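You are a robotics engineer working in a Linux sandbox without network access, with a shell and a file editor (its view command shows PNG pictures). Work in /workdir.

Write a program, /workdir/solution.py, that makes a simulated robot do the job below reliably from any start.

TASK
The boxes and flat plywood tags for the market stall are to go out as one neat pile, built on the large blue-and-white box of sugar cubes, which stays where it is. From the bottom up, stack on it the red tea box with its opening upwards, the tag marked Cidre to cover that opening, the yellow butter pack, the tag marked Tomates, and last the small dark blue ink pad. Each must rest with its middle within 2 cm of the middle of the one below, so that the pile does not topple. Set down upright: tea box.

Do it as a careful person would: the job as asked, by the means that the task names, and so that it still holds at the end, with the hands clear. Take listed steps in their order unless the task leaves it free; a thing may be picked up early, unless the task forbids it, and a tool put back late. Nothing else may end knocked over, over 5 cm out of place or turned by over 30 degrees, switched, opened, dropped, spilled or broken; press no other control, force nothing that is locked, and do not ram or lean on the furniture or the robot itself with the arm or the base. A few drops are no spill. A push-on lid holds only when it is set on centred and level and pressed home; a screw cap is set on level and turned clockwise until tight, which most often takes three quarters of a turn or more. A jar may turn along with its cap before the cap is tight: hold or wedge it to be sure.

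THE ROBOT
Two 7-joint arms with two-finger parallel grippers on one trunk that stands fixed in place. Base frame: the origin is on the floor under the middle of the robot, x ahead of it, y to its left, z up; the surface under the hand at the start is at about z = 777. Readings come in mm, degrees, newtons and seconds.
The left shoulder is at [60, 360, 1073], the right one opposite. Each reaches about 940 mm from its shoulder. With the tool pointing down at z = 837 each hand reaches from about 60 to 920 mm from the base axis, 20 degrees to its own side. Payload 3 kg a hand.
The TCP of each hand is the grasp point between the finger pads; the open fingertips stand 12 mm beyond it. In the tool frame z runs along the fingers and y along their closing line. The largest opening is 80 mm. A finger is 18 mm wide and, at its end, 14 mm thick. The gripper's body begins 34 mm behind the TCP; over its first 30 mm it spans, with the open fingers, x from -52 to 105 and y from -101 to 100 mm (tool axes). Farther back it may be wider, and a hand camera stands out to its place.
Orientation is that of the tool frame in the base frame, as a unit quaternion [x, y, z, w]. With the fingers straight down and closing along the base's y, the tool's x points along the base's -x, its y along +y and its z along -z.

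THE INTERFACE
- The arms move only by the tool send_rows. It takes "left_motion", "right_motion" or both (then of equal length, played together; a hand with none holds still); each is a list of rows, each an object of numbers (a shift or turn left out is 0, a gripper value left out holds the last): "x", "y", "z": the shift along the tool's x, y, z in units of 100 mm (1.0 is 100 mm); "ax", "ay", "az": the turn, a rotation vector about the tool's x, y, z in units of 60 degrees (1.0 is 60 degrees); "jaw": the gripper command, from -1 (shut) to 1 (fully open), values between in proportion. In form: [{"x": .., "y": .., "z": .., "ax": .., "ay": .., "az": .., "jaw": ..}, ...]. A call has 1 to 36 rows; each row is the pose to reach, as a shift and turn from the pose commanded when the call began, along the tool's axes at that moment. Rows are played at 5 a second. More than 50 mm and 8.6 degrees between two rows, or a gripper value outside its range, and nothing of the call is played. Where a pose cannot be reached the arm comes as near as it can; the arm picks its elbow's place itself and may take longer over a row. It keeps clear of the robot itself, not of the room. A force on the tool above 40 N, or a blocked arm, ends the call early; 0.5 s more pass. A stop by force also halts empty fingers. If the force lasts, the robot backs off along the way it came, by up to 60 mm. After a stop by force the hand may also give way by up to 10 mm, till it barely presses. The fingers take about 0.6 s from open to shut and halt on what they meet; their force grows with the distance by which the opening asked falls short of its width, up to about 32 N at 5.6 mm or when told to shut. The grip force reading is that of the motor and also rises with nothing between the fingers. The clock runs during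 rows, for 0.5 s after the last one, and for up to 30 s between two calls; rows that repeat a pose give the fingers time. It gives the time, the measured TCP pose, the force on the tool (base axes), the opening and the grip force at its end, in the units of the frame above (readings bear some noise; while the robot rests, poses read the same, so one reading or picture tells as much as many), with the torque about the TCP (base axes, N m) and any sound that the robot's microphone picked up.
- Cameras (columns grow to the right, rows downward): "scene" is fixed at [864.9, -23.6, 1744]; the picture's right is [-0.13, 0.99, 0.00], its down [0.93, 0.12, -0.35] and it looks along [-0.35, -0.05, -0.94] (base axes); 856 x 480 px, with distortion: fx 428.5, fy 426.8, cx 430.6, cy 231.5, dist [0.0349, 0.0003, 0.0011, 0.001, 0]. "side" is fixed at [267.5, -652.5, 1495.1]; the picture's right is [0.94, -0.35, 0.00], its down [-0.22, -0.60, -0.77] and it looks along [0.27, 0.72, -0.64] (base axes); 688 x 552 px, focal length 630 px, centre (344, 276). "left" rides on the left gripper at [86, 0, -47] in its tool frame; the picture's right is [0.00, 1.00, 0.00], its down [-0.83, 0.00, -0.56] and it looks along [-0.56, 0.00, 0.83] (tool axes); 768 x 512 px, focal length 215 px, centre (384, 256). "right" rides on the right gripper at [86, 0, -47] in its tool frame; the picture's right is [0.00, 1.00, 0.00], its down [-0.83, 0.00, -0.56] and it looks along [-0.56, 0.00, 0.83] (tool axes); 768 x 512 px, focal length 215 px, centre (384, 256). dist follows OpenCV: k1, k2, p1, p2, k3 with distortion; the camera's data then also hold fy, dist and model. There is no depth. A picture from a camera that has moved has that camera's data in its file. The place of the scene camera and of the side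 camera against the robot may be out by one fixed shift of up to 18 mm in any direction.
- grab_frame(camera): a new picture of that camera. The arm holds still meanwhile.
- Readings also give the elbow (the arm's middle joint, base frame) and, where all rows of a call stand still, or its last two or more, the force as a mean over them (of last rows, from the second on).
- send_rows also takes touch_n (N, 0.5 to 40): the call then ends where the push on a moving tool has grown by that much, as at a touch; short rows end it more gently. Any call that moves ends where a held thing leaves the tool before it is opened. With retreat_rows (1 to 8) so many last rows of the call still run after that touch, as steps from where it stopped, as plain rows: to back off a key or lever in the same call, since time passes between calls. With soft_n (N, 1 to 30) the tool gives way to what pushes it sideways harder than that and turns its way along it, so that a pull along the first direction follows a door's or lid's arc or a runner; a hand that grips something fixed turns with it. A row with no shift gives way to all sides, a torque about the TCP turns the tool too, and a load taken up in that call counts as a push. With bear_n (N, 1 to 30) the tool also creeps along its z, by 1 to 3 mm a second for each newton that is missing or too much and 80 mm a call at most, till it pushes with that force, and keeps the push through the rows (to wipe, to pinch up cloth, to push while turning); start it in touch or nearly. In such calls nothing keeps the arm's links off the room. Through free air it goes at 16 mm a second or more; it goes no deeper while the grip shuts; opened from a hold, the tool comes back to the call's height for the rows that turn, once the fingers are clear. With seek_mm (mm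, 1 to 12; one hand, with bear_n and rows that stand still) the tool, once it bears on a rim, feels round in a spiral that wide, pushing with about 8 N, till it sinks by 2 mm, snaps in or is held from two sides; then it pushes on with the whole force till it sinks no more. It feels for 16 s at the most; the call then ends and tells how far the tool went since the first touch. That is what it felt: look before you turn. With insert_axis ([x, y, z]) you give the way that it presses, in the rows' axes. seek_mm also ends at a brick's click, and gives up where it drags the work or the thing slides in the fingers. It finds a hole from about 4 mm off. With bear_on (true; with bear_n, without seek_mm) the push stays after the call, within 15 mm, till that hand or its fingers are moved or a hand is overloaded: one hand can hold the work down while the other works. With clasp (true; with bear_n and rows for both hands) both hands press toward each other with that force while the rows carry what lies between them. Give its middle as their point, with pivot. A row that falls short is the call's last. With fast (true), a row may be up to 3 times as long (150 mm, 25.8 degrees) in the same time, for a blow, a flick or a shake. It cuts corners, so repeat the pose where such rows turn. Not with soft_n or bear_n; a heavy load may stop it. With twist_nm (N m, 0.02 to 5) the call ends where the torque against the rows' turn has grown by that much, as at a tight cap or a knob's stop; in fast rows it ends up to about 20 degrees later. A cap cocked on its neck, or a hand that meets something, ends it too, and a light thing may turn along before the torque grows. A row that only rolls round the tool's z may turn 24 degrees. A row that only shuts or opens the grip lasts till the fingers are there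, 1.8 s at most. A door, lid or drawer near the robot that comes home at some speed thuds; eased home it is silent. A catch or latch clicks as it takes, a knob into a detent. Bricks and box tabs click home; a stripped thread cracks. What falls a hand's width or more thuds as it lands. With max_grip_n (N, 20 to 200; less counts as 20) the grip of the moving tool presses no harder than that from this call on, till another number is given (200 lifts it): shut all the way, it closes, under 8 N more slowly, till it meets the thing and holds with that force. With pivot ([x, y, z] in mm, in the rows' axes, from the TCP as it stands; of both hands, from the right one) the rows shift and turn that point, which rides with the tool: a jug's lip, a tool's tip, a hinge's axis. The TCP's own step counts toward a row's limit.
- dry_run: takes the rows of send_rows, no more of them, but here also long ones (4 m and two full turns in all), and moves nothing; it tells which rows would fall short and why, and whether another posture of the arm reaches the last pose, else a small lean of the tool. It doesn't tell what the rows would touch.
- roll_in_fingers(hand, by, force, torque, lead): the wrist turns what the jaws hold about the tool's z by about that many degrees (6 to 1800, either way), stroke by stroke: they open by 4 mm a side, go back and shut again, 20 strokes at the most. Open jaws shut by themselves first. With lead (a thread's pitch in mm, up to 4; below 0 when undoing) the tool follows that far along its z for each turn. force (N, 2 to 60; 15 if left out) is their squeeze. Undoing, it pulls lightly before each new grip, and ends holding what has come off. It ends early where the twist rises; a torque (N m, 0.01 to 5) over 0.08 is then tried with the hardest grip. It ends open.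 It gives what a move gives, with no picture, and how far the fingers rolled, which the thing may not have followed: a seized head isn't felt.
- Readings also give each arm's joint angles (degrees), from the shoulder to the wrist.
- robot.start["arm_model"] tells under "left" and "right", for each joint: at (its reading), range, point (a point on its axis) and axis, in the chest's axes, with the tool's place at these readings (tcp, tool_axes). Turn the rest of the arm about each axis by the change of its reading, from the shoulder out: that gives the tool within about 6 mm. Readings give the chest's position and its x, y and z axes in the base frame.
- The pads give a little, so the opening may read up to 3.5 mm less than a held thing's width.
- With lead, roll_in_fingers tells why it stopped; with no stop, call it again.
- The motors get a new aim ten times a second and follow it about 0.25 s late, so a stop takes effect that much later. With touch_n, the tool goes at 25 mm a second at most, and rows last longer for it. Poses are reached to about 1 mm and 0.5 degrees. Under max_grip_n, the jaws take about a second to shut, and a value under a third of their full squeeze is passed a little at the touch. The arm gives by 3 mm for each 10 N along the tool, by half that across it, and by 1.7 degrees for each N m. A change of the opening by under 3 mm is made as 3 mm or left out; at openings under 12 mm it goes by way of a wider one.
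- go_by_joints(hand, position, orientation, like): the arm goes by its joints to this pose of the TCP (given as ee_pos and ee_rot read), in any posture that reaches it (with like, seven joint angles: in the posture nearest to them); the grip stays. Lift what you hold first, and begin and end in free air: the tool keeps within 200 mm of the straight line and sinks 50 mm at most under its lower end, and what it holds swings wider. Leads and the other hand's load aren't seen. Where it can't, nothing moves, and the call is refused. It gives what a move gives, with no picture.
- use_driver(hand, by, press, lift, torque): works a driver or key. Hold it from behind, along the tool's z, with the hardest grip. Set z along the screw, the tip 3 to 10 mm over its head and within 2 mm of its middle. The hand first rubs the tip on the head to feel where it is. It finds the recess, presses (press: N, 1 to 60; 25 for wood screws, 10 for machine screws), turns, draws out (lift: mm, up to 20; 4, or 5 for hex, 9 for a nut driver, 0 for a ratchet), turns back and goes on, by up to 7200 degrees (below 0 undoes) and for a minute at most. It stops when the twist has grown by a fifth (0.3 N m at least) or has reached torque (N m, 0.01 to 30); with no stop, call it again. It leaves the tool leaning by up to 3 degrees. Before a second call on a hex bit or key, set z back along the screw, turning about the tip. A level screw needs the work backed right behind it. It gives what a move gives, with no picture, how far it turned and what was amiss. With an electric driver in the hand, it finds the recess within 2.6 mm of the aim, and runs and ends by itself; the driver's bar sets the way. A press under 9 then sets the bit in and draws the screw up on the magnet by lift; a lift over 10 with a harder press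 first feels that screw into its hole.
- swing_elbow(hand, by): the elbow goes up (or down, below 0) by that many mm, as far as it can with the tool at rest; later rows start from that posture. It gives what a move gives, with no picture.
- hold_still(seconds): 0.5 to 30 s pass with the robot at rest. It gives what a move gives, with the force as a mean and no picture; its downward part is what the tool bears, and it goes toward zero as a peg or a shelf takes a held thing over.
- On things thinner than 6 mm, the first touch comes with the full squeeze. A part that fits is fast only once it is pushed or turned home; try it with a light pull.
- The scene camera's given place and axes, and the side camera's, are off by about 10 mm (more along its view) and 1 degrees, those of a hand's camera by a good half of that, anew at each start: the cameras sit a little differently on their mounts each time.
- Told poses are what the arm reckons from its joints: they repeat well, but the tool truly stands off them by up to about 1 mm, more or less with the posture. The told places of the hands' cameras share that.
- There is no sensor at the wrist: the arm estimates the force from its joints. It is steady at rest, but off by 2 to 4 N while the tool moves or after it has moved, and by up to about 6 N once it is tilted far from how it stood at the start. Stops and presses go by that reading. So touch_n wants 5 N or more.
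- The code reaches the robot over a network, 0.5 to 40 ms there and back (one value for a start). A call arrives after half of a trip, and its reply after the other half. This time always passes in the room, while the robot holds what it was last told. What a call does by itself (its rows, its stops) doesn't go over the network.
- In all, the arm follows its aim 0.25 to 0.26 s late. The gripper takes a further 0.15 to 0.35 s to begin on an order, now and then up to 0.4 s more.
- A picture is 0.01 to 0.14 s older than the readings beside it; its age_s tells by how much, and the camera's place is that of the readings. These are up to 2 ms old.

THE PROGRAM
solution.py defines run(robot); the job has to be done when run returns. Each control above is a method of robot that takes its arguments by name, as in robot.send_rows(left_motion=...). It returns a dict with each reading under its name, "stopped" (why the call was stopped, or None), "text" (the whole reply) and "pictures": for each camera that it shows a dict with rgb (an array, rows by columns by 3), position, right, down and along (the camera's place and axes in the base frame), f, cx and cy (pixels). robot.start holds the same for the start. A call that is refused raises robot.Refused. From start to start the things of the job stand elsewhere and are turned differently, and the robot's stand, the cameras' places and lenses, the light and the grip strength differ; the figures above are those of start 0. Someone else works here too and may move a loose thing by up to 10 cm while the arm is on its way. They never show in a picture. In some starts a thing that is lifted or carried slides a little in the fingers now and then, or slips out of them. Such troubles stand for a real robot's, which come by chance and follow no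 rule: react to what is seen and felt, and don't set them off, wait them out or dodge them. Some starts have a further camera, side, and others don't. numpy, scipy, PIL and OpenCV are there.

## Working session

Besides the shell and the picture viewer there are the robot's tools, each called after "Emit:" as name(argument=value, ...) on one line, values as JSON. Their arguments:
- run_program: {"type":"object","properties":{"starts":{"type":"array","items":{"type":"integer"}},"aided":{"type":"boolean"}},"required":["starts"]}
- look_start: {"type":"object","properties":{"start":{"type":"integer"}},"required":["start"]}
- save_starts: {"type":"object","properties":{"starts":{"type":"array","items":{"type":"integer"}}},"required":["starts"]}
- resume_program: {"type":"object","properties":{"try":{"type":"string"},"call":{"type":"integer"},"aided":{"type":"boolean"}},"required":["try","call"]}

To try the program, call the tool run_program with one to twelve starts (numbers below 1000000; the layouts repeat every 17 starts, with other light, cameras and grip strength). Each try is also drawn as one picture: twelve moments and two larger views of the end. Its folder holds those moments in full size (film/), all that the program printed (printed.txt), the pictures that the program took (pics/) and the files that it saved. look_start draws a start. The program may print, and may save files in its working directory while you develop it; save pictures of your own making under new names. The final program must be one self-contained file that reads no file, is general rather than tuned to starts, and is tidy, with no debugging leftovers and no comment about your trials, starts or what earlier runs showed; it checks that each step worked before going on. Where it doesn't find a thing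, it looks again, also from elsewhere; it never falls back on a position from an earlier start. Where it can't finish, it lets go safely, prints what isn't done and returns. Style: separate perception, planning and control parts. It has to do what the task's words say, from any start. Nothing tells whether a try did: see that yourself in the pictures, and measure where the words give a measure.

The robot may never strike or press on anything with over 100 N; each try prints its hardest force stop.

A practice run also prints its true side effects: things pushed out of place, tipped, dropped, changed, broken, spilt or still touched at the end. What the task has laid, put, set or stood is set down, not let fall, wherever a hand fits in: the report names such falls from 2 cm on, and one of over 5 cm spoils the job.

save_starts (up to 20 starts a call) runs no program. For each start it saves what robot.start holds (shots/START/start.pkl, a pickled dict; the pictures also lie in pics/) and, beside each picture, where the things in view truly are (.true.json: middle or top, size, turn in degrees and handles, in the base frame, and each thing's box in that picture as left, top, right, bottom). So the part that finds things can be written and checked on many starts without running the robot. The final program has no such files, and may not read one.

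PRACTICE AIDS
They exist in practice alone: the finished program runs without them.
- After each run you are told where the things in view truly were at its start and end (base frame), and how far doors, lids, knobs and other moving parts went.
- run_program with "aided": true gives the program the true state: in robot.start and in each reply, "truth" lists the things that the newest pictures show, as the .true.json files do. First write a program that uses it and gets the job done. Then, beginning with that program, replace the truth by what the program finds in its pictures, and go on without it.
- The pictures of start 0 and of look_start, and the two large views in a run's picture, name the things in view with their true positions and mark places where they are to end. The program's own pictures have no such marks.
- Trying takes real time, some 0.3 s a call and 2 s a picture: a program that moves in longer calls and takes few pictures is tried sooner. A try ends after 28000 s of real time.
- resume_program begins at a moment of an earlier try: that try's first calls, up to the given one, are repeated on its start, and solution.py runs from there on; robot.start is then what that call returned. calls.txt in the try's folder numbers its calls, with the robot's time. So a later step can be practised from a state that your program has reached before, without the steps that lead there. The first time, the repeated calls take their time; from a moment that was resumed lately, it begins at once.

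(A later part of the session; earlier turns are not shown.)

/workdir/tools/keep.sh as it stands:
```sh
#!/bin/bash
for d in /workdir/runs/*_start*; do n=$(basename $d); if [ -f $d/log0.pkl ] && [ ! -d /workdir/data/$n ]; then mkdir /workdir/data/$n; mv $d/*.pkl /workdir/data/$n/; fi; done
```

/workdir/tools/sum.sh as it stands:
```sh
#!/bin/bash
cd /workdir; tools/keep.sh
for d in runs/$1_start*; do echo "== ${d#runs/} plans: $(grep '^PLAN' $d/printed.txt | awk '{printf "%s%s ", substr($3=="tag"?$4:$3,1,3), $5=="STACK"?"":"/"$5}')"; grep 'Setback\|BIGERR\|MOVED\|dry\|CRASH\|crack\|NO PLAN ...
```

Emit:
run_program(starts=[69,67,75,76,77,78,79,80,81,82,83,85], aided=true)

```text
start 69: the program ran to its end; ended at 419 s after 369 calls; force stops 1, the hardest at 40 N; side effects: none; picture: runs/014_start69/film.png
truly, at the start (base frame, mm): tea box middle [769.0, 572.0, 810.0], turned -5.0 degrees; sugar box middle [334.0, 493.0, 798.0], turned -98.0 degrees; plywood crate tag middle [369.0, 183.0, 772.0], turned -5.0 degrees; butter pack middle [754.0, 365.0, 791.0], turned -5.0 degrees; plywood crate tag middle [574.0, 647.0, 772.0], turned -5.0 degrees; ink pad middle [390.0, 100.0, 778.0], turned -5.0 degrees; clothes peg jaw middle [447.0, 709.0, 776.0], turned to -0.0 degrees (shut 0.0, open 17.0); clothes peg middle [499.0, 694.0, 776.0], turned 70.0 degrees; clothes peg jaw middle [507.0, 690.0, 776.0], turned to -0.0 degrees (shut 0.0, open 17.0); clothes peg middle [452.0, 717.0, 776.0], turned -25.0 degrees; clothes peg jaw middle [410.0, 757.0, 776.0], turned to -0.0 degrees (shut 0.0, open 17.0); clothes peg middle [406.0, 766.0, 776.0], turned 25.0 degrees; clothes peg jaw middle [471.0, 792.0, 776.0], turned to -0.0 degrees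 (shut 0.0, open 17.0); clothes peg middle [471.0, 801.0, 776.0], turned 5.0 degrees; date stamp middle [770.0, 511.0, 807.0], turned -5.0 degrees
truly, at the end (base frame, mm): tea box middle [332.0, 492.0, 864.0], turned -96.0 degrees; sugar box middle [334.0, 493.0, 798.0], turned -98.0 degrees; plywood crate tag middle [333.0, 492.0, 904.0], turned -96.0 degrees; butter pack middle [333.0, 493.0, 926.0], turned -96.0 degrees; plywood crate tag middle [333.0, 493.0, 947.0], turned 83.0 degrees; ink pad middle [332.0, 493.0, 955.0], turned 83.0 degrees; clothes peg middle [406.0, 766.0, 776.0], turned 25.0 degrees; clothes peg jaw middle [410.0, 757.0, 776.0], turned to -0.0 degrees (shut 0.0, open 17.0)
truly, parts that move: clothes peg jaw turns from 0 (shut) to 17 (open) degrees: -0 at the start, -0 to -0 on the way, -0 at the end; clothes peg jaw turns from 0 (shut) to 17 (open) degrees: -0 at the start, -0 to -0 on the way, -0 at the end; clothes peg jaw turns from 0 (shut) to 17 (open) degrees: -0 at the start, -0 to -0 on the way, -0 at the end; clothes peg jaw turns from 0 (shut) to 17 (open) degrees: -0 at the start, -0 to -0 on the way, -0 at the end; sink light switch turns from 0 (shut) to 50 (open) degrees: -0 at the start, -0 to -0 on the way, -0 at the end; clothes peg jaw turns from 0 (shut) to 17 (open) degrees: -0 at the start, -0 to -0 on the way, -0 at the end; brown door handle turns from 0 (shut) to 35 (open) degrees: -0 at the start, -0 to -0 on the way, -0 at the end

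start 67: the program ran to its end; ended at 317 s after 247 calls; force stops 0; side effects: none; picture: runs/014_start67/film.png
truly, at the start (base frame, mm): tea box middle [926.0, 107.0, 808.0], turned -38.0 degrees; sugar box middle [818.0, -22.0, 796.0], turned -132.0 degrees; plywood crate tag middle [593.0, 98.0, 770.0], turned -38.0 degrees; butter pack middle [640.0, -329.0, 789.0], turned -38.0 degrees; plywood crate tag middle [453.0, 48.0, 770.0], turned -38.0 degrees; ink pad middle [510.0, -247.0, 776.0], turned -38.0 degrees; brown door handle middle [660.0, -664.0, 1040.0], turned to -0.0 degrees (shut 0.0, open 35.0); ashtray middle [776.0, -412.0, 813.0], turned -38.0 degrees; clothes peg jaw middle [776.0, 306.0, 774.0], turned to -0.0 degrees (shut 0.0, open 17.0); clothes peg middle [785.0, 310.0, 774.0], turned -58.0 degrees; clothes peg middle [812.0, 266.0, 774.0], turned 37.0 degrees; clothes peg jaw middle [771.0, 367.0, 774.0], turned to -0.0 degrees (shut 0.0, open 17.0); clothes peg jaw middle [817.0, 258.0, 774.0], turned to -0.0 degrees (shut 0.0, open 17.0); clothes peg middle [773.0, 376.0, 774.0], turned -8.0 degrees
truly, at the end (base frame, mm): tea box middle [821.0, -22.0, 862.0], turned 48.0 degrees; sugar box middle [818.0, -23.0, 796.0], turned -132.0 degrees; plywood crate tag middle [819.0, -24.0, 902.0], turned 49.0 degrees; butter pack middle [819.0, -26.0, 924.0], turned 48.0 degrees; plywood crate tag middle [820.0, -28.0, 945.0], turned 49.0 degrees; ink pad middle [821.0, -27.0, 953.0], turned 48.0 degrees; sink light switch middle [783.0, -469.0, 1110.0], turned to -0.0 degrees (shut 0.0, open 50.0); brown door handle middle [660.0, -664.0, 1040.0], turned to -0.0 degrees (shut 0.0, open 35.0)
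truly, parts that move: brown door handle turns from 0 (shut) to 35 (open) degrees: -0 at the start, -0 to -0 on the way, -0 at the end; clothes peg jaw turns from 0 (shut) to 17 (open) degrees: -0 at the start, -0 to -0 on the way, -0 at the end; clothes peg jaw turns from 0 (shut) to 17 (open) degrees: -0 at the start, -0 to -0 on the way, -0 at the end; clothes peg jaw turns from 0 (shut) to 17 (open) degrees: -0 at the start, -0 to -0 on the way, -0 at the end; clothes peg jaw turns from 0 (shut) to 17 (open) degrees: -0 at the start, -0 to -0 on the way, -0 at the end; clothes peg jaw turns from 0 (shut) to 17 (open) degrees: -0 at the start, -0 to -0 on the way, -0 at the end; sink light switch turns from 0 (shut) to 50 (open) degrees: -0 at the start, -0 to -0 on the way, -0 at the end

start 75: the program ran to its end; ended at 240 s after 198 calls; force stops 0; side effects: none; picture: runs/014_start75/film.png
truly, at the start (base frame, mm): tea box middle [875.0, 115.0, 808.0], turned -40.0 degrees; sugar box middle [714.0, -79.0, 796.0], turned -34.0 degrees; plywood crate tag middle [665.0, 168.0, 770.0], turned -40.0 degrees; butter pack middle [700.0, -253.0, 789.0], turned -40.0 degrees; plywood crate tag middle [552.0, 211.0, 770.0], turned -40.0 degrees; ink pad middle [576.0, -132.0, 776.0], turned -40.0 degrees; sink light switch middle [785.0, -425.0, 1110.0], turned to -0.0 degrees (shut 0.0, open 50.0); ashtray middle [780.0, -369.0, 813.0], turned -40.0 degrees; date stamp middle [881.0, -86.0, 805.0], turned -40.0 degrees; clothes peg jaw middle [733.0, 262.0, 774.0], turned to -0.0 degrees (shut 0.0, open 17.0); clothes peg middle [742.0, 266.0, 774.0], turned -60.0 degrees; clothes peg jaw middle [731.0, 323.0, 774.0], turned to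 -0.0 degrees (shut 0.0, open 17.0); clothes peg middle [733.0, 332.0, 774.0], turned -10.0 degrees; clothes peg middle [767.0, 221.0, 774.0], turned 35.0 degrees; clothes peg jaw middle [772.0, 213.0, 774.0], turned to -0.0 degrees (shut 0.0, open 17.0); brown door handle middle [654.0, -615.0, 1041.0], turned to -0.0 degrees (shut 0.0, open 35.0)
truly, at the end (base frame, mm): tea box middle [715.0, -79.0, 862.0], turned -35.0 degrees; sugar box middle [714.0, -79.0, 796.0], turned -34.0 degrees; plywood crate tag middle [715.0, -77.0, 902.0], turned -34.0 degrees; butter pack middle [714.0, -75.0, 924.0], turned -34.0 degrees; plywood crate tag middle [714.0, -75.0, 945.0], turned -34.0 degrees; ink pad middle [715.0, -76.0, 954.0], turned -34.0 degrees; brown door handle middle [654.0, -615.0, 1041.0], turned to -0.0 degrees (shut 0.0, open 35.0); sink light switch middle [785.0, -425.0, 1110.0], turned to -0.0 degrees (shut 0.0, open 50.0)
truly, parts that move: sink light switch turns from 0 (shut) to 50 (open) degrees: -0 at the start, -0 to -0 on the way, -0 at the end; clothes peg jaw turns from 0 (shut) to 17 (open) degrees: -0 at the start, -0 to -0 on the way, -0 at the end; clothes peg jaw turns from 0 (shut) to 17 (open) degrees: -0 at the start, -0 to -0 on the way, -0 at the end; clothes peg jaw turns from 0 (shut) to 17 (open) degrees: -0 at the start, -0 to -0 on the way, -0 at the end; brown door handle turns from 0 (shut) to 35 (open) degrees: -0 at the start, -0 to -0 on the way, -0 at the end; clothes peg jaw turns from 0 (shut) to 17 (open) degrees: -0 at the start, -0 to -0 on the way, -0 at the end; clothes peg jaw turns from 0 (shut) to 17 (open) degrees: -0 at the start, -0 to -0 on the way, -0 at the end; brown door turns from 0 (shut) to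 92 (open) degrees: 0 at the start, 0 to 0 on the way, 0 at the end

start 76: the program ran to its end; ended at 250 s after 228 calls; force stops 0; side effects: none; picture: runs/014_start76/film.png
truly, at the start (base frame, mm): tea box middle [830.0, -184.0, 809.0], turned -45.0 degrees; sugar box middle [613.0, -199.0, 797.0], turned 41.0 degrees; plywood crate tag middle [592.0, 34.0, 771.0], turned -45.0 degrees; butter pack middle [504.0, -421.0, 790.0], turned -45.0 degrees; plywood crate tag middle [524.0, -86.0, 771.0], turned -45.0 degrees; ink pad middle [301.0, -99.0, 777.0], turned -45.0 degrees; sink light switch middle [696.0, -538.0, 1111.0], turned to -0.0 degrees (shut 0.0, open 50.0); clothes peg jaw middle [660.0, 107.0, 775.0], turned to -0.0 degrees (shut 0.0, open 17.0); clothes peg middle [668.0, 110.0, 775.0], turned -65.0 degrees; clothes peg middle [690.0, 63.0, 775.0], turned 30.0 degrees; clothes peg jaw middle [694.0, 55.0, 775.0], turned to -0.0 degrees (shut 0.0, open 17.0); brown door handle middle [550.0, -717.0, 1041.0], turned to -0.0 degrees (shut 0.0, open 35.0); ashtray middle [696.0, -482.0, 814.0], turned -45.0 degrees; clothes peg jaw middle [662.0, 168.0, 775.0], turned to -0.0 degrees (shut 0.0, open 17.0); clothes peg middle [665.0, 176.0, 775.0], turned -15.0 degrees; clothes peg jaw middle [732.0, 155.0, 775.0], turned to -0.0 degrees (shut 0.0, open 17.0)
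truly, at the end (base frame, mm): tea box middle [615.0, -197.0, 863.0], turned 41.0 degrees; sugar box middle [613.0, -199.0, 797.0], turned 41.0 degrees; plywood crate tag middle [613.0, -197.0, 903.0], turned 41.0 degrees; butter pack middle [612.0, -198.0, 925.0], turned 41.0 degrees; plywood crate tag middle [613.0, -197.0, 946.0], turned 41.0 degrees; ink pad middle [613.0, -197.0, 954.0], turned -139.0 degrees; brown door handle middle [550.0, -717.0, 1041.0], turned to -0.0 degrees (shut 0.0, open 35.0); sink light switch middle [696.0, -538.0, 1111.0], turned to -0.0 degrees (shut 0.0, open 50.0); brown door middle [331.0, -935.0, 1003.0], turned to 0.0 degrees (shut 0.0, open 92.0)
truly, parts that move: sink light switch turns from 0 (shut) to 50 (open) degrees: -0 at the start, -0 to -0 on the way, -0 at the end; clothes peg jaw turns from 0 (shut) to 17 (open) degrees: -0 at the start, -0 to -0 on the way, -0 at the end; clothes peg jaw turns from 0 (shut) to 17 (open) degrees: -0 at the start, -0 to -0 on the way, -0 at the end; brown door handle turns from 0 (shut) to 35 (open) degrees: -0 at the start, -0 to -0 on the way, -0 at the end; clothes peg jaw turns from 0 (shut) to 17 (open) degrees: -0 at the start, -0 to -0 on the way, -0 at the end; clothes peg jaw turns from 0 (shut) to 17 (open) degrees: -0 at the start, -0 to -0 on the way, -0 at the end; clothes peg jaw turns from 0 (shut) to 17 (open) degrees: -0 at the start, -0 to -0 on the way, -0 at the end; brown door turns from 0 (shut) to 92 (open) degrees: 0 at the start, 0 to 0 on the way, 0 at the end

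start 77: the program ran to its end; ended at 333 s after 301 calls; force stops 0; side effects: none; picture: runs/014_start77/film.png
truly, at the start (base frame, mm): tea box middle [698.0, 653.0, 825.0], turned -4.0 degrees; sugar box middle [658.0, 318.0, 813.0], turned 44.0 degrees; plywood crate tag middle [410.0, 331.0, 788.0], turned -4.0 degrees; butter pack middle [635.0, 152.0, 806.0], turned -4.0 degrees; plywood crate tag middle [456.0, 468.0, 788.0], turned -4.0 degrees; ink pad middle [446.0, 214.0, 793.0], turned -4.0 degrees; clothes peg middle [439.0, 631.0, 791.0], turned 26.0 degrees; clothes peg jaw middle [442.0, 623.0, 791.0], turned to -0.0 degrees (shut 0.0, open 17.0); clothes peg middle [503.0, 668.0, 791.0], turned 6.0 degrees; clothes peg jaw middle [503.0, 659.0, 791.0], turned to -0.0 degrees (shut 0.0, open 17.0); clothes peg middle [485.0, 584.0, 791.0], turned -24.0 degrees; clothes peg jaw middle [480.0, 576.0, 791.0], turned to -0.0 degrees (shut 0.0, open 17.0)
truly, at the end (base frame, mm): tea box middle [659.0, 319.0, 879.0], turned 44.0 degrees; sugar box middle [658.0, 318.0, 813.0], turned 44.0 degrees; plywood crate tag middle [659.0, 318.0, 919.0], turned 44.0 degrees; butter pack middle [658.0, 317.0, 941.0], turned 44.0 degrees; plywood crate tag middle [657.0, 315.0, 962.0], turned 43.0 degrees; ink pad middle [659.0, 315.0, 971.0], turned 43.0 degrees; clothes peg middle [439.0, 631.0, 791.0], turned 26.0 degrees; clothes peg jaw middle [442.0, 623.0, 791.0], turned to -0.0 degrees (shut 0.0, open 17.0); clothes peg jaw middle [480.0, 576.0, 791.0], turned to -0.0 degrees (shut 0.0, open 17.0); clothes peg middle [485.0, 584.0, 791.0], turned -24.0 degrees; clothes peg jaw middle [503.0, 659.0, 791.0], turned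 to -0.0 degrees (shut 0.0, open 17.0); clothes peg middle [503.0, 668.0, 791.0], turned 6.0 degrees; clothes peg middle [532.0, 561.0, 791.0], turned 71.0 degrees; clothes peg jaw middle [540.0, 558.0, 791.0], turned to -0.0 degrees (shut 0.0, open 17.0)
truly, parts that move: clothes peg jaw turns from 0 (shut) to 17 (open) degrees: -0 at the start, -0 to -0 on the way, -0 at the end; clothes peg jaw turns from 0 (shut) to 17 (open) degrees: -0 at the start, -0 to -0 on the way, -0 at the end; clothes peg jaw turns from 0 (shut) to 17 (open) degrees: -0 at the start, -0 to -0 on the way, -0 at the end; clothes peg jaw turns from 0 (shut) to 17 (open) degrees: -0 at the start, -0 to -0 on the way, -0 at the end; sink light switch turns from 0 (shut) to 50 (open) degrees: -0 at the start, -0 to -0 on the way, -0 at the end; clothes peg jaw turns from 0 (shut) to 17 (open) degrees: -0 at the start, -0 to -0 on the way, -0 at the end; brown door handle turns from 0 (shut) to 35 (open) degrees: -0 at the start, -0 to -0 on the way, -0 at the end

start 78: the program ran to its end; ended at 442 s after 395 calls; force stops 0; side effects: none; picture: runs/014_start78/film.png
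truly, at the start (base frame, mm): tea box middle [737.0, 637.0, 825.0], turned -3.0 degrees; sugar box middle [488.0, 439.0, 813.0], turned 132.0 degrees; plywood crate tag middle [341.0, 196.0, 787.0], turned -3.0 degrees; butter pack middle [690.0, 284.0, 806.0], turned -3.0 degrees; plywood crate tag middle [534.0, 643.0, 787.0], turned -3.0 degrees; ink pad middle [595.0, 210.0, 793.0], turned -3.0 degrees; clothes peg middle [385.0, 799.0, 791.0], turned 27.0 degrees; clothes peg jaw middle [388.0, 790.0, 791.0], turned to -0.0 degrees (shut 0.0, open 17.0); clothes peg jaw middle [427.0, 743.0, 791.0], turned to -0.0 degrees (shut 0.0, open 17.0); clothes peg middle [431.0, 751.0, 791.0], turned -23.0 degrees; clothes peg jaw middle [449.0, 826.0, 791.0], turned to -0.0 degrees (shut 0.0, open 17.0); clothes peg middle [449.0, 835.0, 791.0], turned 7.0 degrees; sink light switch middle [873.0, 118.0, 1127.0], turned to -0.0 degrees (shut 0.0, open 50.0); clothes peg middle [479.0, 729.0, 791.0], turned 72.0 degrees; clothes peg jaw middle [487.0, 725.0, 791.0], turned to -0.0 degrees (shut 0.0, open 17.0); brown door handle middle [882.0, -113.0, 1058.0], turned to -0.0 degrees (shut 0.0, open 35.0)
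truly, at the end (base frame, mm): tea box middle [486.0, 439.0, 879.0], turned -48.0 degrees; sugar box middle [488.0, 439.0, 813.0], turned 132.0 degrees; plywood crate tag middle [486.0, 440.0, 919.0], turned -47.0 degrees; butter pack middle [485.0, 440.0, 941.0], turned -48.0 degrees; plywood crate tag middle [487.0, 439.0, 962.0], turned -48.0 degrees; ink pad middle [488.0, 439.0, 971.0], turned -48.0 degrees; clothes peg jaw middle [388.0, 790.0, 791.0], turned to -0.0 degrees (shut 0.0, open 17.0); clothes peg middle [385.0, 799.0, 791.0], turned 27.0 degrees; clothes peg jaw middle [427.0, 743.0, 791.0], turned to -0.0 degrees (shut 0.0, open 17.0); clothes peg middle [431.0, 751.0, 791.0], turned -23.0 degrees; clothes peg middle [479.0, 729.0, 791.0], turned 72.0 degrees; clothes peg jaw middle [487.0, 725.0, 791.0], turned to -0.0 degrees (shut 0.0, open 17.0); clothes peg jaw middle [449.0, 826.0, 791.0], turned to -0.0 degrees (shut 0.0, open 17.0); clothes peg middle [449.0, 835.0, 791.0], turned 7.0 degrees
truly, parts that move: clothes peg jaw turns from 0 (shut) to 17 (open) degrees: -0 at the start, -0 to -0 on the way, -0 at the end; clothes peg jaw turns from 0 (shut) to 17 (open) degrees: -0 at the start, -0 to -0 on the way, -0 at the end; clothes peg jaw turns from 0 (shut) to 17 (open) degrees: -0 at the start, -0 to -0 on the way, -0 at the end; sink light switch turns from 0 (shut) to 50 (open) degrees: -0 at the start, -0 to -0 on the way, -0 at the end; clothes peg jaw turns from 0 (shut) to 17 (open) degrees: -0 at the start, -0 to -0 on the way, -0 at the end; brown door handle turns from 0 (shut) to 35 (open) degrees: -0 at the start, -0 to -0 on the way, -0 at the end; clothes peg jaw turns from 0 (shut) to 17 (open) degrees: -0 at the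 start, -0 to -0 on the way, -0 at the end

start 79: the program ran to its end; ended at 344 s after 312 calls; force stops 0; side effects: none; picture: runs/014_start79/film.png
truly, at the start (base frame, mm): tea box middle [727.0, 734.0, 808.0], turned -5.0 degrees; sugar box middle [645.0, 289.0, 796.0], turned 3.0 degrees; plywood crate tag middle [390.0, 216.0, 771.0], turned -5.0 degrees; butter pack middle [543.0, 144.0, 789.0], turned -5.0 degrees; plywood crate tag middle [375.0, 356.0, 771.0], turned -5.0 degrees; ink pad middle [427.0, 132.0, 776.0], turned -5.0 degrees; clothes peg middle [413.0, 657.0, 774.0], turned 25.0 degrees; clothes peg jaw middle [416.0, 649.0, 774.0], turned to -0.0 degrees (shut 0.0, open 17.0); clothes peg middle [478.0, 692.0, 774.0], turned 5.0 degrees; clothes peg jaw middle [478.0, 683.0, 774.0], turned to -0.0 degrees (shut 0.0, open 17.0); clothes peg middle [458.0, 608.0, 774.0], turned -25.0 degrees; clothes peg jaw middle [453.0, 600.0, 774.0], turned to -0.0 degrees (shut 0.0, open 17.0)
truly, at the end (base frame, mm): tea box middle [647.0, 289.0, 862.0], turned 3.0 degrees; sugar box middle [645.0, 289.0, 796.0], turned 3.0 degrees; plywood crate tag middle [647.0, 289.0, 903.0], turned 3.0 degrees; butter pack middle [646.0, 289.0, 924.0], turned 3.0 degrees; plywood crate tag middle [646.0, 288.0, 945.0], turned 3.0 degrees; ink pad middle [646.0, 289.0, 954.0], turned 3.0 degrees; clothes peg jaw middle [453.0, 600.0, 774.0], turned to -0.0 degrees (shut 0.0, open 17.0); clothes peg middle [458.0, 608.0, 774.0], turned -25.0 degrees; clothes peg jaw middle [416.0, 649.0, 774.0], turned to -0.0 degrees (shut 0.0, open 17.0); clothes peg middle [413.0, 657.0, 774.0], turned 25.0 degrees; clothes peg middle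 [504.0, 584.0, 774.0], turned 70.0 degrees; clothes peg jaw middle [513.0, 581.0, 774.0], turned to -0.0 degrees (shut 0.0, open 17.0); clothes peg jaw middle [478.0, 683.0, 774.0], turned to -0.0 degrees (shut 0.0, open 17.0); clothes peg middle [478.0, 692.0, 774.0], turned 5.0 degrees
truly, parts that move: clothes peg jaw turns from 0 (shut) to 17 (open) degrees: -0 at the start, -0 to -0 on the way, -0 at the end; clothes peg jaw turns from 0 (shut) to 17 (open) degrees: -0 at the start, -0 to -0 on the way, -0 at the end; clothes peg jaw turns from 0 (shut) to 17 (open) degrees: -0 at the start, -0 to -0 on the way, -0 at the end; sink light switch turns from 0 (shut) to 50 (open) degrees: -0 at the start, -0 to -0 on the way, -0 at the end; clothes peg jaw turns from 0 (shut) to 17 (open) degrees: -0 at the start, -0 to -0 on the way, -0 at the end; clothes peg jaw turns from 0 (shut) to 17 (open) degrees: -0 at the start, -0 to -0 on the way, -0 at the end; brown door handle turns from 0 (shut) to 35 (open) degrees: -0 at the start, -0 to -0 on the way, -0 at the end

start 80: the program ran to its end; ended at 324 s after 246 calls; force stops 0; side effects: none; picture: runs/014_start80/film.png
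truly, at the start (base frame, mm): tea box middle [574.0, 822.0, 827.0], turned 6.0 degrees; sugar box middle [537.0, 370.0, 815.0], turned -7.0 degrees; plywood crate tag middle [271.0, 221.0, 789.0], turned 6.0 degrees; butter pack middle [574.0, 233.0, 808.0], turned 6.0 degrees; plywood crate tag middle [334.0, 493.0, 789.0], turned 6.0 degrees; ink pad middle [246.0, 299.0, 795.0], turned 6.0 degrees; clothes peg middle [258.0, 687.0, 793.0], turned 35.0 degrees; clothes peg jaw middle [262.0, 679.0, 793.0], turned to -0.0 degrees (shut 0.0, open 17.0); clothes peg middle [315.0, 734.0, 793.0], turned 15.0 degrees; clothes peg jaw middle [317.0, 725.0, 793.0], turned to -0.0 degrees (shut 0.0, open 17.0); clothes peg middle [311.0, 648.0, 793.0], turned -15.0 degrees; clothes peg jaw middle [308.0, 639.0, 793.0], turned to -0.0 degrees (shut 0.0, open 17.0); clothes peg middle [361.0, 633.0, 793.0], turned 80.0 degrees; clothes peg jaw middle [370.0, 631.0, 793.0], turned to -0.0 degrees (shut 0.0, open 17.0)
truly, at the end (base frame, mm): tea box middle [537.0, 369.0, 881.0], turned -7.0 degrees; sugar box middle [537.0, 370.0, 815.0], turned -7.0 degrees; plywood crate tag middle [535.0, 369.0, 921.0], turned -7.0 degrees; butter pack middle [535.0, 369.0, 943.0], turned -7.0 degrees; plywood crate tag middle [535.0, 369.0, 964.0], turned -7.0 degrees; ink pad middle [534.0, 369.0, 972.0], turned -6.0 degrees; clothes peg middle [258.0, 687.0, 793.0], turned 35.0 degrees; clothes peg jaw middle [262.0, 679.0, 793.0], turned to -0.0 degrees (shut 0.0, open 17.0); clothes peg middle [311.0, 648.0, 793.0], turned -15.0 degrees; clothes peg middle [315.0, 734.0, 793.0], turned 15.0 degrees; clothes peg jaw middle [308.0, 639.0, 793.0], turned to -0.0 degrees (shut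 0.0, open 17.0); clothes peg jaw middle [317.0, 725.0, 793.0], turned to -0.0 degrees (shut 0.0, open 17.0); clothes peg middle [361.0, 633.0, 793.0], turned 80.0 degrees; clothes peg jaw middle [370.0, 631.0, 793.0], turned to -0.0 degrees (shut 0.0, open 17.0)
truly, parts that move: clothes peg jaw turns from 0 (shut) to 17 (open) degrees: -0 at the start, -0 to -0 on the way, -0 at the end; clothes peg jaw turns from 0 (shut) to 17 (open) degrees: -0 at the start, -0 to -0 on the way, -0 at the end; clothes peg jaw turns from 0 (shut) to 17 (open) degrees: -0 at the start, -0 to -0 on the way, -0 at the end; clothes peg jaw turns from 0 (shut) to 17 (open) degrees: -0 at the start, -0 to -0 on the way, -0 at the end; sink light switch turns from 0 (shut) to 50 (open) degrees: -0 at the start, -0 to -0 on the way, -0 at the end; brown door handle turns from 0 (shut) to 35 (open) degrees: -0 at the start, -0 to -0 on the way, -0 at the end; clothes peg jaw turns from 0 (shut) to 17 (open) degrees: -0 at the start, -0 to -0 on the way, -0 at the end

start 81: the program ran to its end; ended at 300 s after 272 calls; force stops 0; side effects: none; picture: runs/014_start81/film.png
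truly, at the start (base frame, mm): tea box middle [692.0, 658.0, 813.0], turned -1.0 degrees; sugar box middle [665.0, 521.0, 801.0], turned 173.0 degrees; plywood crate tag middle [370.0, 372.0, 775.0], turned -1.0 degrees; butter pack middle [655.0, 195.0, 794.0], turned -1.0 degrees; plywood crate tag middle [449.0, 451.0, 775.0], turned -1.0 degrees; ink pad middle [294.0, 158.0, 781.0], turned -1.0 degrees; clothes peg jaw middle [397.0, 623.0, 779.0], turned to -0.0 degrees (shut 0.0, open 17.0); clothes peg middle [394.0, 631.0, 779.0], turned 29.0 degrees; clothes peg jaw middle [439.0, 577.0, 779.0], turned to -0.0 degrees (shut 0.0, open 17.0); clothes peg middle [443.0, 586.0, 779.0], turned -21.0 degrees; clothes peg middle [490.0, 566.0, 779.0], turned 74.0 degrees; clothes peg jaw middle [499.0, 563.0, 779.0], turned to -0.0 degrees (shut 0.0, open 17.0); clothes peg jaw middle [458.0, 661.0, 779.0], turned to -0.0 degrees (shut 0.0, open 17.0); clothes peg middle [457.0, 670.0, 779.0], turned 9.0 degrees; sink light switch middle [861.0, 107.0, 1115.0], turned to -0.0 degrees (shut 0.0, open 50.0); brown door handle middle [879.0, -123.0, 1045.0], turned to -0.0 degrees (shut 0.0, open 35.0)
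truly, at the end (base frame, mm): tea box middle [667.0, 522.0, 867.0], turned -7.0 degrees; sugar box middle [665.0, 521.0, 801.0], turned 173.0 degrees; plywood crate tag middle [666.0, 523.0, 907.0], turned -7.0 degrees; butter pack middle [664.0, 523.0, 929.0], turned -7.0 degrees; plywood crate tag middle [665.0, 522.0, 950.0], turned -6.0 degrees; ink pad middle [664.0, 523.0, 958.0], turned -7.0 degrees; clothes peg middle [394.0, 631.0, 779.0], turned 29.0 degrees; clothes peg jaw middle [397.0, 623.0, 779.0], turned to -0.0 degrees (shut 0.0, open 17.0); clothes peg jaw middle [439.0, 577.0, 779.0], turned to -0.0 degrees (shut 0.0, open 17.0); clothes peg middle [443.0, 586.0, 779.0], turned -21.0 degrees; clothes peg jaw middle [458.0, 661.0, 779.0], turned to -0.0 degrees (shut 0.0, open 17.0); clothes peg middle [457.0, 670.0, 779.0], turned 9.0 degrees; clothes peg middle [490.0, 566.0, 779.0], turned 74.0 degrees; clothes peg jaw middle [499.0, 563.0, 779.0], turned to -0.0 degrees (shut 0.0, open 17.0)
truly, parts that move: clothes peg jaw turns from 0 (shut) to 17 (open) degrees: -0 at the start, -0 to -0 on the way, -0 at the end; clothes peg jaw turns from 0 (shut) to 17 (open) degrees: -0 at the start, -0 to -0 on the way, -0 at the end; clothes peg jaw turns from 0 (shut) to 17 (open) degrees: -0 at the start, -0 to -0 on the way, -0 at the end; clothes peg jaw turns from 0 (shut) to 17 (open) degrees: -0 at the start, -0 to -0 on the way, -0 at the end; sink light switch turns from 0 (shut) to 50 (open) degrees: -0 at the start, -0 to -0 on the way, -0 at the end; brown door handle turns from 0 (shut) to 35 (open) degrees: -0 at the start, -0 to -0 on the way, -0 at the end; clothes peg jaw turns from 0 (shut) to 17 (open) degrees: -0 at the start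, -0 to -0 on the way, -0 at the end

start 82: the program ran to its end; ended at 207 s after 173 calls; force stops 0; side effects: none; picture: runs/014_start82/film.png
truly, at the start (base frame, mm): tea box middle [844.0, 120.0, 824.0], turned -38.0 degrees; sugar box middle [694.0, -169.0, 812.0], turned 150.0 degrees; plywood crate tag middle [463.0, -112.0, 787.0], turned -38.0 degrees; butter pack middle [705.0, -322.0, 805.0], turned -38.0 degrees; plywood crate tag middle [578.0, 20.0, 787.0], turned -38.0 degrees; ink pad middle [548.0, -276.0, 792.0], turned -38.0 degrees; brown door handle middle [689.0, -646.0, 1057.0], turned to -0.0 degrees (shut 0.0, open 35.0); ashtray middle [806.0, -395.0, 829.0], turned -38.0 degrees; date stamp middle [851.0, -168.0, 821.0], turned -38.0 degrees
truly, at the end (base frame, mm): tea box middle [696.0, -169.0, 878.0], turned -31.0 degrees; sugar box middle [694.0, -169.0, 812.0], turned 150.0 degrees; plywood crate tag middle [697.0, -168.0, 919.0], turned -30.0 degrees; butter pack middle [695.0, -168.0, 940.0], turned -30.0 degrees; plywood crate tag middle [696.0, -168.0, 962.0], turned -30.0 degrees; ink pad middle [695.0, -169.0, 970.0], turned -30.0 degrees; brown door handle middle [689.0, -646.0, 1057.0], turned to -0.0 degrees (shut 0.0, open 35.0)
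truly, parts that move: brown door handle turns from 0 (shut) to 35 (open) degrees: -0 at the start, -0 to -0 on the way, -0 at the end; clothes peg jaw turns from 0 (shut) to 17 (open) degrees: -0 at the start, -0 to -0 on the way, -0 at the end; clothes peg jaw turns from 0 (shut) to 17 (open) degrees: -0 at the start, -0 to -0 on the way, -0 at the end; clothes peg jaw turns from 0 (shut) to 17 (open) degrees: -0 at the start, -0 to -0 on the way, -0 at the end; clothes peg jaw turns from 0 (shut) to 17 (open) degrees: -0 at the start, -0 to -0 on the way, -0 at the end; clothes peg jaw turns from 0 (shut) to 17 (open) degrees: -0 at the start, -0 to -0 on the way, -0 at the end

start 83: the program ran to its end; ended at 264 s after 234 calls; force stops 0; side effects: none; picture: runs/014_start83/film.png
truly, at the start (base frame, mm): tea box middle [681.0, 688.0, 816.0], turned -3.0 degrees; sugar box middle [577.0, 537.0, 804.0], turned 94.0 degrees; plywood crate tag middle [418.0, 276.0, 778.0], turned -3.0 degrees; butter pack middle [514.0, 392.0, 797.0], turned -3.0 degrees; plywood crate tag middle [328.0, 531.0, 778.0], turned -3.0 degrees; ink pad middle [480.0, 106.0, 784.0], turned -3.0 degrees; clothes peg middle [368.0, 818.0, 782.0], turned 27.0 degrees; clothes peg jaw middle [372.0, 810.0, 782.0], turned to -0.0 degrees (shut 0.0, open 17.0); clothes peg jaw middle [411.0, 763.0, 782.0], turned to -0.0 degrees (shut 0.0, open 17.0); clothes peg middle [415.0, 771.0, 782.0], turned -23.0 degrees; clothes peg jaw middle [432.0, 847.0, 782.0], turned to -0.0 degrees (shut 0.0, open 17.0); clothes peg middle [432.0, 856.0, 782.0], turned 7.0 degrees; clothes peg middle [463.0, 751.0, 782.0], turned 72.0 degrees; clothes peg jaw middle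 [471.0, 747.0, 782.0], turned to -0.0 degrees (shut 0.0, open 17.0)
truly, at the end (base frame, mm): tea box middle [576.0, 538.0, 870.0], turned 94.0 degrees; sugar box middle [577.0, 537.0, 804.0], turned 94.0 degrees; plywood crate tag middle [575.0, 538.0, 910.0], turned 94.0 degrees; butter pack middle [574.0, 535.0, 931.0], turned 94.0 degrees; plywood crate tag middle [574.0, 536.0, 953.0], turned 95.0 degrees; ink pad middle [573.0, 537.0, 961.0], turned 95.0 degrees; clothes peg jaw middle [372.0, 810.0, 782.0], turned to -0.0 degrees (shut 0.0, open 17.0); clothes peg jaw middle [411.0, 763.0, 782.0], turned to -0.0 degrees (shut 0.0, open 17.0); clothes peg middle [368.0, 818.0, 782.0], turned 27.0 degrees; clothes peg middle [415.0, 771.0, 782.0], turned -23.0 degrees; clothes peg middle [463.0, 751.0, 782.0], turned 72.0 degrees; clothes peg jaw middle [471.0, 747.0, 782.0], turned to -0.0 degrees (shut 0.0, open 17.0); clothes peg jaw middle [432.0, 847.0, 782.0], turned to -0.0 degrees (shut 0.0, open 17.0); clothes peg middle [432.0, 856.0, 782.0], turned 7.0 degrees
truly, parts that move: clothes peg jaw turns from 0 (shut) to 17 (open) degrees: -0 at the start, -0 to -0 on the way, -0 at the end; clothes peg jaw turns from 0 (shut) to 17 (open) degrees: -0 at the start, -0 to -0 on the way, -0 at the end; clothes peg jaw turns from 0 (shut) to 17 (open) degrees: -0 at the start, -0 to -0 on the way, -0 at the end; clothes peg jaw turns from 0 (shut) to 17 (open) degrees: -0 at the start, -0 to -0 on the way, -0 at the end; sink light switch turns from 0 (shut) to 50 (open) degrees: -0 at the start, -0 to -0 on the way, -0 at the end; brown door handle turns from 0 (shut) to 35 (open) degrees: -0 at the start, -0 to -0 on the way, -0 at the end

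start 85: the program ran to its end; ended at 253 s after 233 calls; force stops 0; side effects: none; picture: runs/014_start85/film.png
truly, at the start (base frame, mm): tea box middle [855.0, 28.0, 816.0], turned -49.0 degrees; sugar box middle [702.0, -85.0, 804.0], turned -50.0 degrees; plywood crate tag middle [413.0, -27.0, 778.0], turned -49.0 degrees; butter pack middle [741.0, -286.0, 797.0], turned -49.0 degrees; plywood crate tag middle [629.0, 158.0, 778.0], turned -49.0 degrees; ink pad middle [399.0, -109.0, 784.0], turned -49.0 degrees; clothes peg jaw middle [737.0, 171.0, 782.0], turned to -0.0 degrees (shut 0.0, open 17.0); clothes peg middle [746.0, 173.0, 782.0], turned -69.0 degrees; ashtray middle [741.0, -471.0, 821.0], turned -49.0 degrees; clothes peg middle [763.0, 126.0, 782.0], turned 26.0 degrees; clothes peg jaw middle [742.0, 232.0, 782.0], turned to -0.0 degrees (shut 0.0, open 17.0); clothes peg jaw middle [767.0, 117.0, 782.0], turned to -0.0 degrees (shut 0.0, open 17.0); clothes peg middle [746.0, 240.0, 782.0], turned -19.0 degrees; clothes peg jaw middle [811.0, 215.0, 782.0], turned to -0.0 degrees (shut 0.0, open 17.0); clothes peg middle [817.0, 221.0, 782.0], turned -39.0 degrees; date stamp middle [831.0, -195.0, 813.0], turned -49.0 degrees
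truly, at the end (base frame, mm): tea box middle [702.0, -87.0, 870.0], turned -51.0 degrees; sugar box middle [702.0, -85.0, 804.0], turned -50.0 degrees; plywood crate tag middle [702.0, -87.0, 910.0], turned -50.0 degrees; butter pack middle [701.0, -85.0, 931.0], turned -50.0 degrees; plywood crate tag middle [701.0, -85.0, 953.0], turned -50.0 degrees; ink pad middle [700.0, -85.0, 961.0], turned -50.0 degrees; sink light switch middle [738.0, -528.0, 1118.0], turned to -0.0 degrees (shut 0.0, open 50.0); brown door handle middle [581.0, -697.0, 1048.0], turned to -0.0 degrees (shut 0.0, open 35.0)
truly, parts that move: clothes peg jaw turns from 0 (shut) to 17 (open) degrees: -0 at the start, -0 to -0 on the way, -0 at the end; clothes peg jaw turns from 0 (shut) to 17 (open) degrees: -0 at the start, -0 to -0 on the way, -0 at the end; clothes peg jaw turns from 0 (shut) to 17 (open) degrees: -0 at the start, -0 to -0 on the way, -0 at the end; clothes peg jaw turns from 0 (shut) to 17 (open) degrees: -0 at the start, -0 to -0 on the way, -0 at the end; brown door handle turns from 0 (shut) to 35 (open) degrees: -0 at the start, -0 to -0 on the way, -0 at the end; clothes peg jaw turns from 0 (shut) to 17 (open) degrees: -0 at the start, -0 to -0 on the way, -0 at the end; sink light switch turns from 0 (shut) to 50 (open) degrees: -0 at the start, -0 to -0 on the way, -0 at the end
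```

```bash
cd /workdir; tools/sum.sh 014 9
```

```text
== 014_start67 plans: tea/REMOVE tea Cid but Tom Tom ink ink 
  TRACK #95 tea box held sup 0.38 ov 0.48 merit 0.72 gap 5.6 6.8 at [928. 109. 854.] yaw 144 tilt 7 err [ 7.4  1.1 17.2] 0.6 ttilt 26 BIGERR
  TRACK #97 tea box held sup 0.58 ov 0.69 merit 1.07 gap 4.8 10.1 at [577. -64. 838.] yaw 142 tilt 10 err [2.6 0.2 9. ] 0.4 ttilt 19 BIGERR
  CONFIRM tag Tomates sup 0.67 ov 0.72 merit 1.17 gap 9.0 0.5 at [446.  58. 769.] yaw 143 tilt 0 err [-11.6   3.6  -1.9] 0.6 ttilt 0 BIGERR
SB tag Tomates: the tag Tomates does not show where it should be
  CONFIRM ink pad sup 0.66 ov 0.12 merit 0.74 gap 14.3 2.4 at [ 523. -252.  774.] yaw 144 tilt 0 err [13.2  4.  -1.7] 2.4 ttilt 0 BIGERR
SB ink pad: the ink pad does not show where it should be
  CONFIRM ink pad sup 0.49 ov 0.17 merit 0.60 gap 10.3 5.6 at [ 519. -252.  774.] yaw 148 tilt 0 err [10.4  1.7 -1.7] 5.6 ttilt 0 BIGERR
== 014_start69 plans: ink/PUSH tea tea Cid but Tom ink 
  FIND #96 sugar box 10 views sup 0.54 ov 0.31 merit 0.76 at [525. 901. 810.] yaw -178 tilt 11 err [-430.7  132.    12.1] -79.6 ttilt 0 BIGE
SB tea box: the sugar box does not show where it should be
  dry left hand would fall short: row 10, 11 (row 10: joint 2, 7 at its end (1 is at the shoulder); short by 9.0 mm and 37.0 degrees; anothe
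  dry left hand would fall short: row 10, 11 (row 10: joint 2, 7 at its end (1 is at the shoulder); short by 9.0 mm and 40.0 degrees; anothe
  dry left hand would fall short: row 10, 11 (row 10: joint 2, 7 at its end (1 is at the shoulder); short by 9.0 mm and 39.0 degrees; anothe
  dry left hand would fall short: row 11, 12 (row 11: joint 2, 7 at its end (1 is at the shoulder); short by 9.0 mm and 38.0 degrees; anothe
  dry left hand would fall short: row 10, 11 (row 10: joint 2, 7 at its end (1 is at the shoulder); short by 9.0 mm and 36.0 degrees; anothe
  dry left hand would fall short: row 11, 12 (row 11: joint 2, 7 at its end (1 is at the shoulder); short by 9.0 mm and 41.0 degrees; anothe
  dry left hand would fall short: row 10, 11 (row 10: joint 2, 7 at its end (1 is at the shoulder); short by 10.0 mm and 37.0 degrees; anoth
== 014_start75 plans: ink/REMOVE tea Cid but Tom ink 
  !! MOVED ink pad [576.0, -132.0, 776.0] -> [595.0, -208.0, 776.0] reach_for/attempt/run/run
  CONFIRM ink pad sup 0.15 ov 0.00 merit 0.15 gap 1.9 2.4 at [ 576. -133.  776.] yaw 142 tilt 0 err [-62.6  44.8   0.1] 2.2 ttilt 0 BIGERR
SB ink pad: the ink pad does not show where it should be
== 014_start76 plans: tea Cid but Tom ink ink 
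SB ink pad:  3 (right hand): the held thing left the tool
== 014_start77 plans: but/REMOVE tea Cid Cid/PUSH Cid but but but Tom ink 
SB tag Cidre:  9 (left hand): the held thing left the tool
SB butter pack:  5 (left hand): the held thing left the tool
SB butter pack:  4 (left hand): the held thing left the tool
== 014_start78 plans: Tom/REMOVE Tom/REMOVE Tom/PUSH tea tea Cid but Tom ink ink ink ink 
SB tag Tomates:  12 (left hand): the held thing left the tool
SB tag Tomates:  5 (left hand): the held thing left the tool
SB tea box:  4 (left hand): the held thing left the tool
SB ink pad:  3 (left hand): the held thing left the tool
SB ink pad:  3 (left hand): the held thing left the tool
SB ink pad:  3 (left hand): the held thing left the tool
== 014_start79 plans: tea Cid Cid Cid/REMOVE Cid but Tom Tom ink 
SB tag Cidre:  5 (left hand): the held thing left the tool
SB tag Cidre:  8 (left hand): the held thing left the tool
  TRACK #191 tag Cidre 1 sup 0.40 ov 0.47 merit 0.73 gap 8.7 0.6 at [415. 260. 798.] yaw 3 tilt 0 err [-9.2  7.4 27.3] 0.0 ttilt 0 BIGERR
SB tag Cidre: the tag Cidre does not show where it should be
  TRACK #208 tag Cidre 5 sup 0.29 ov 0.49 merit 0.64 gap 1.8 0.7 at [418. 253. 798.] yaw 3 tilt 0 err [-6.7  0.6 27.3] 0.1 ttilt 0 BIGERR
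SB tag Tomates:  2 (left hand): the held thing left the tool
== 014_start80 plans: Cid/PUSH but/REMOVE ink/REMOVE tea Cid but Tom ink 
SB ink pad: the hand met something on its way down
== 014_start81 plans: tea/REMOVE tea/REMOVE tea tea Cid but Tom ink 
SB tea box: the tea box does not show where it should be
SB tea box:  3 (left hand): the held thing left the tool
== 014_start82 plans: tea Cid but Tom ink 
== 014_start83 plans: tea Cid but Tom ink ink ink 
  TRACK #141 butter pack held sup 0.53 ov 0.93 merit 1.18 gap 10.2 11.4 at [573. 540. 958.] yaw -85 tilt 11 err [ 2.7  0.4 -9.1] 0.9 ttilt 0
SB ink pad:  3 (left hand): the held thing left the tool
  !! MOVED ink pad [479.0, 103.0, 784.0] -> [561.0, 120.0, 784.0] reach_for/attempt/run/run
  CONFIRM ink pad sup 0.05 ov 0.05 merit 0.09 gap 1.2 0.5 at [480. 104. 784.] yaw -4 tilt 0 err [-79.7 -22.9   0.5] 1.1 ttilt 0 BIGERR
SB ink pad: the ink pad does not show where it should be
== 014_start85 plans: tea tea Cid but Tom ink 
SB tea box:  3 (left hand): the held thing left the tool
```

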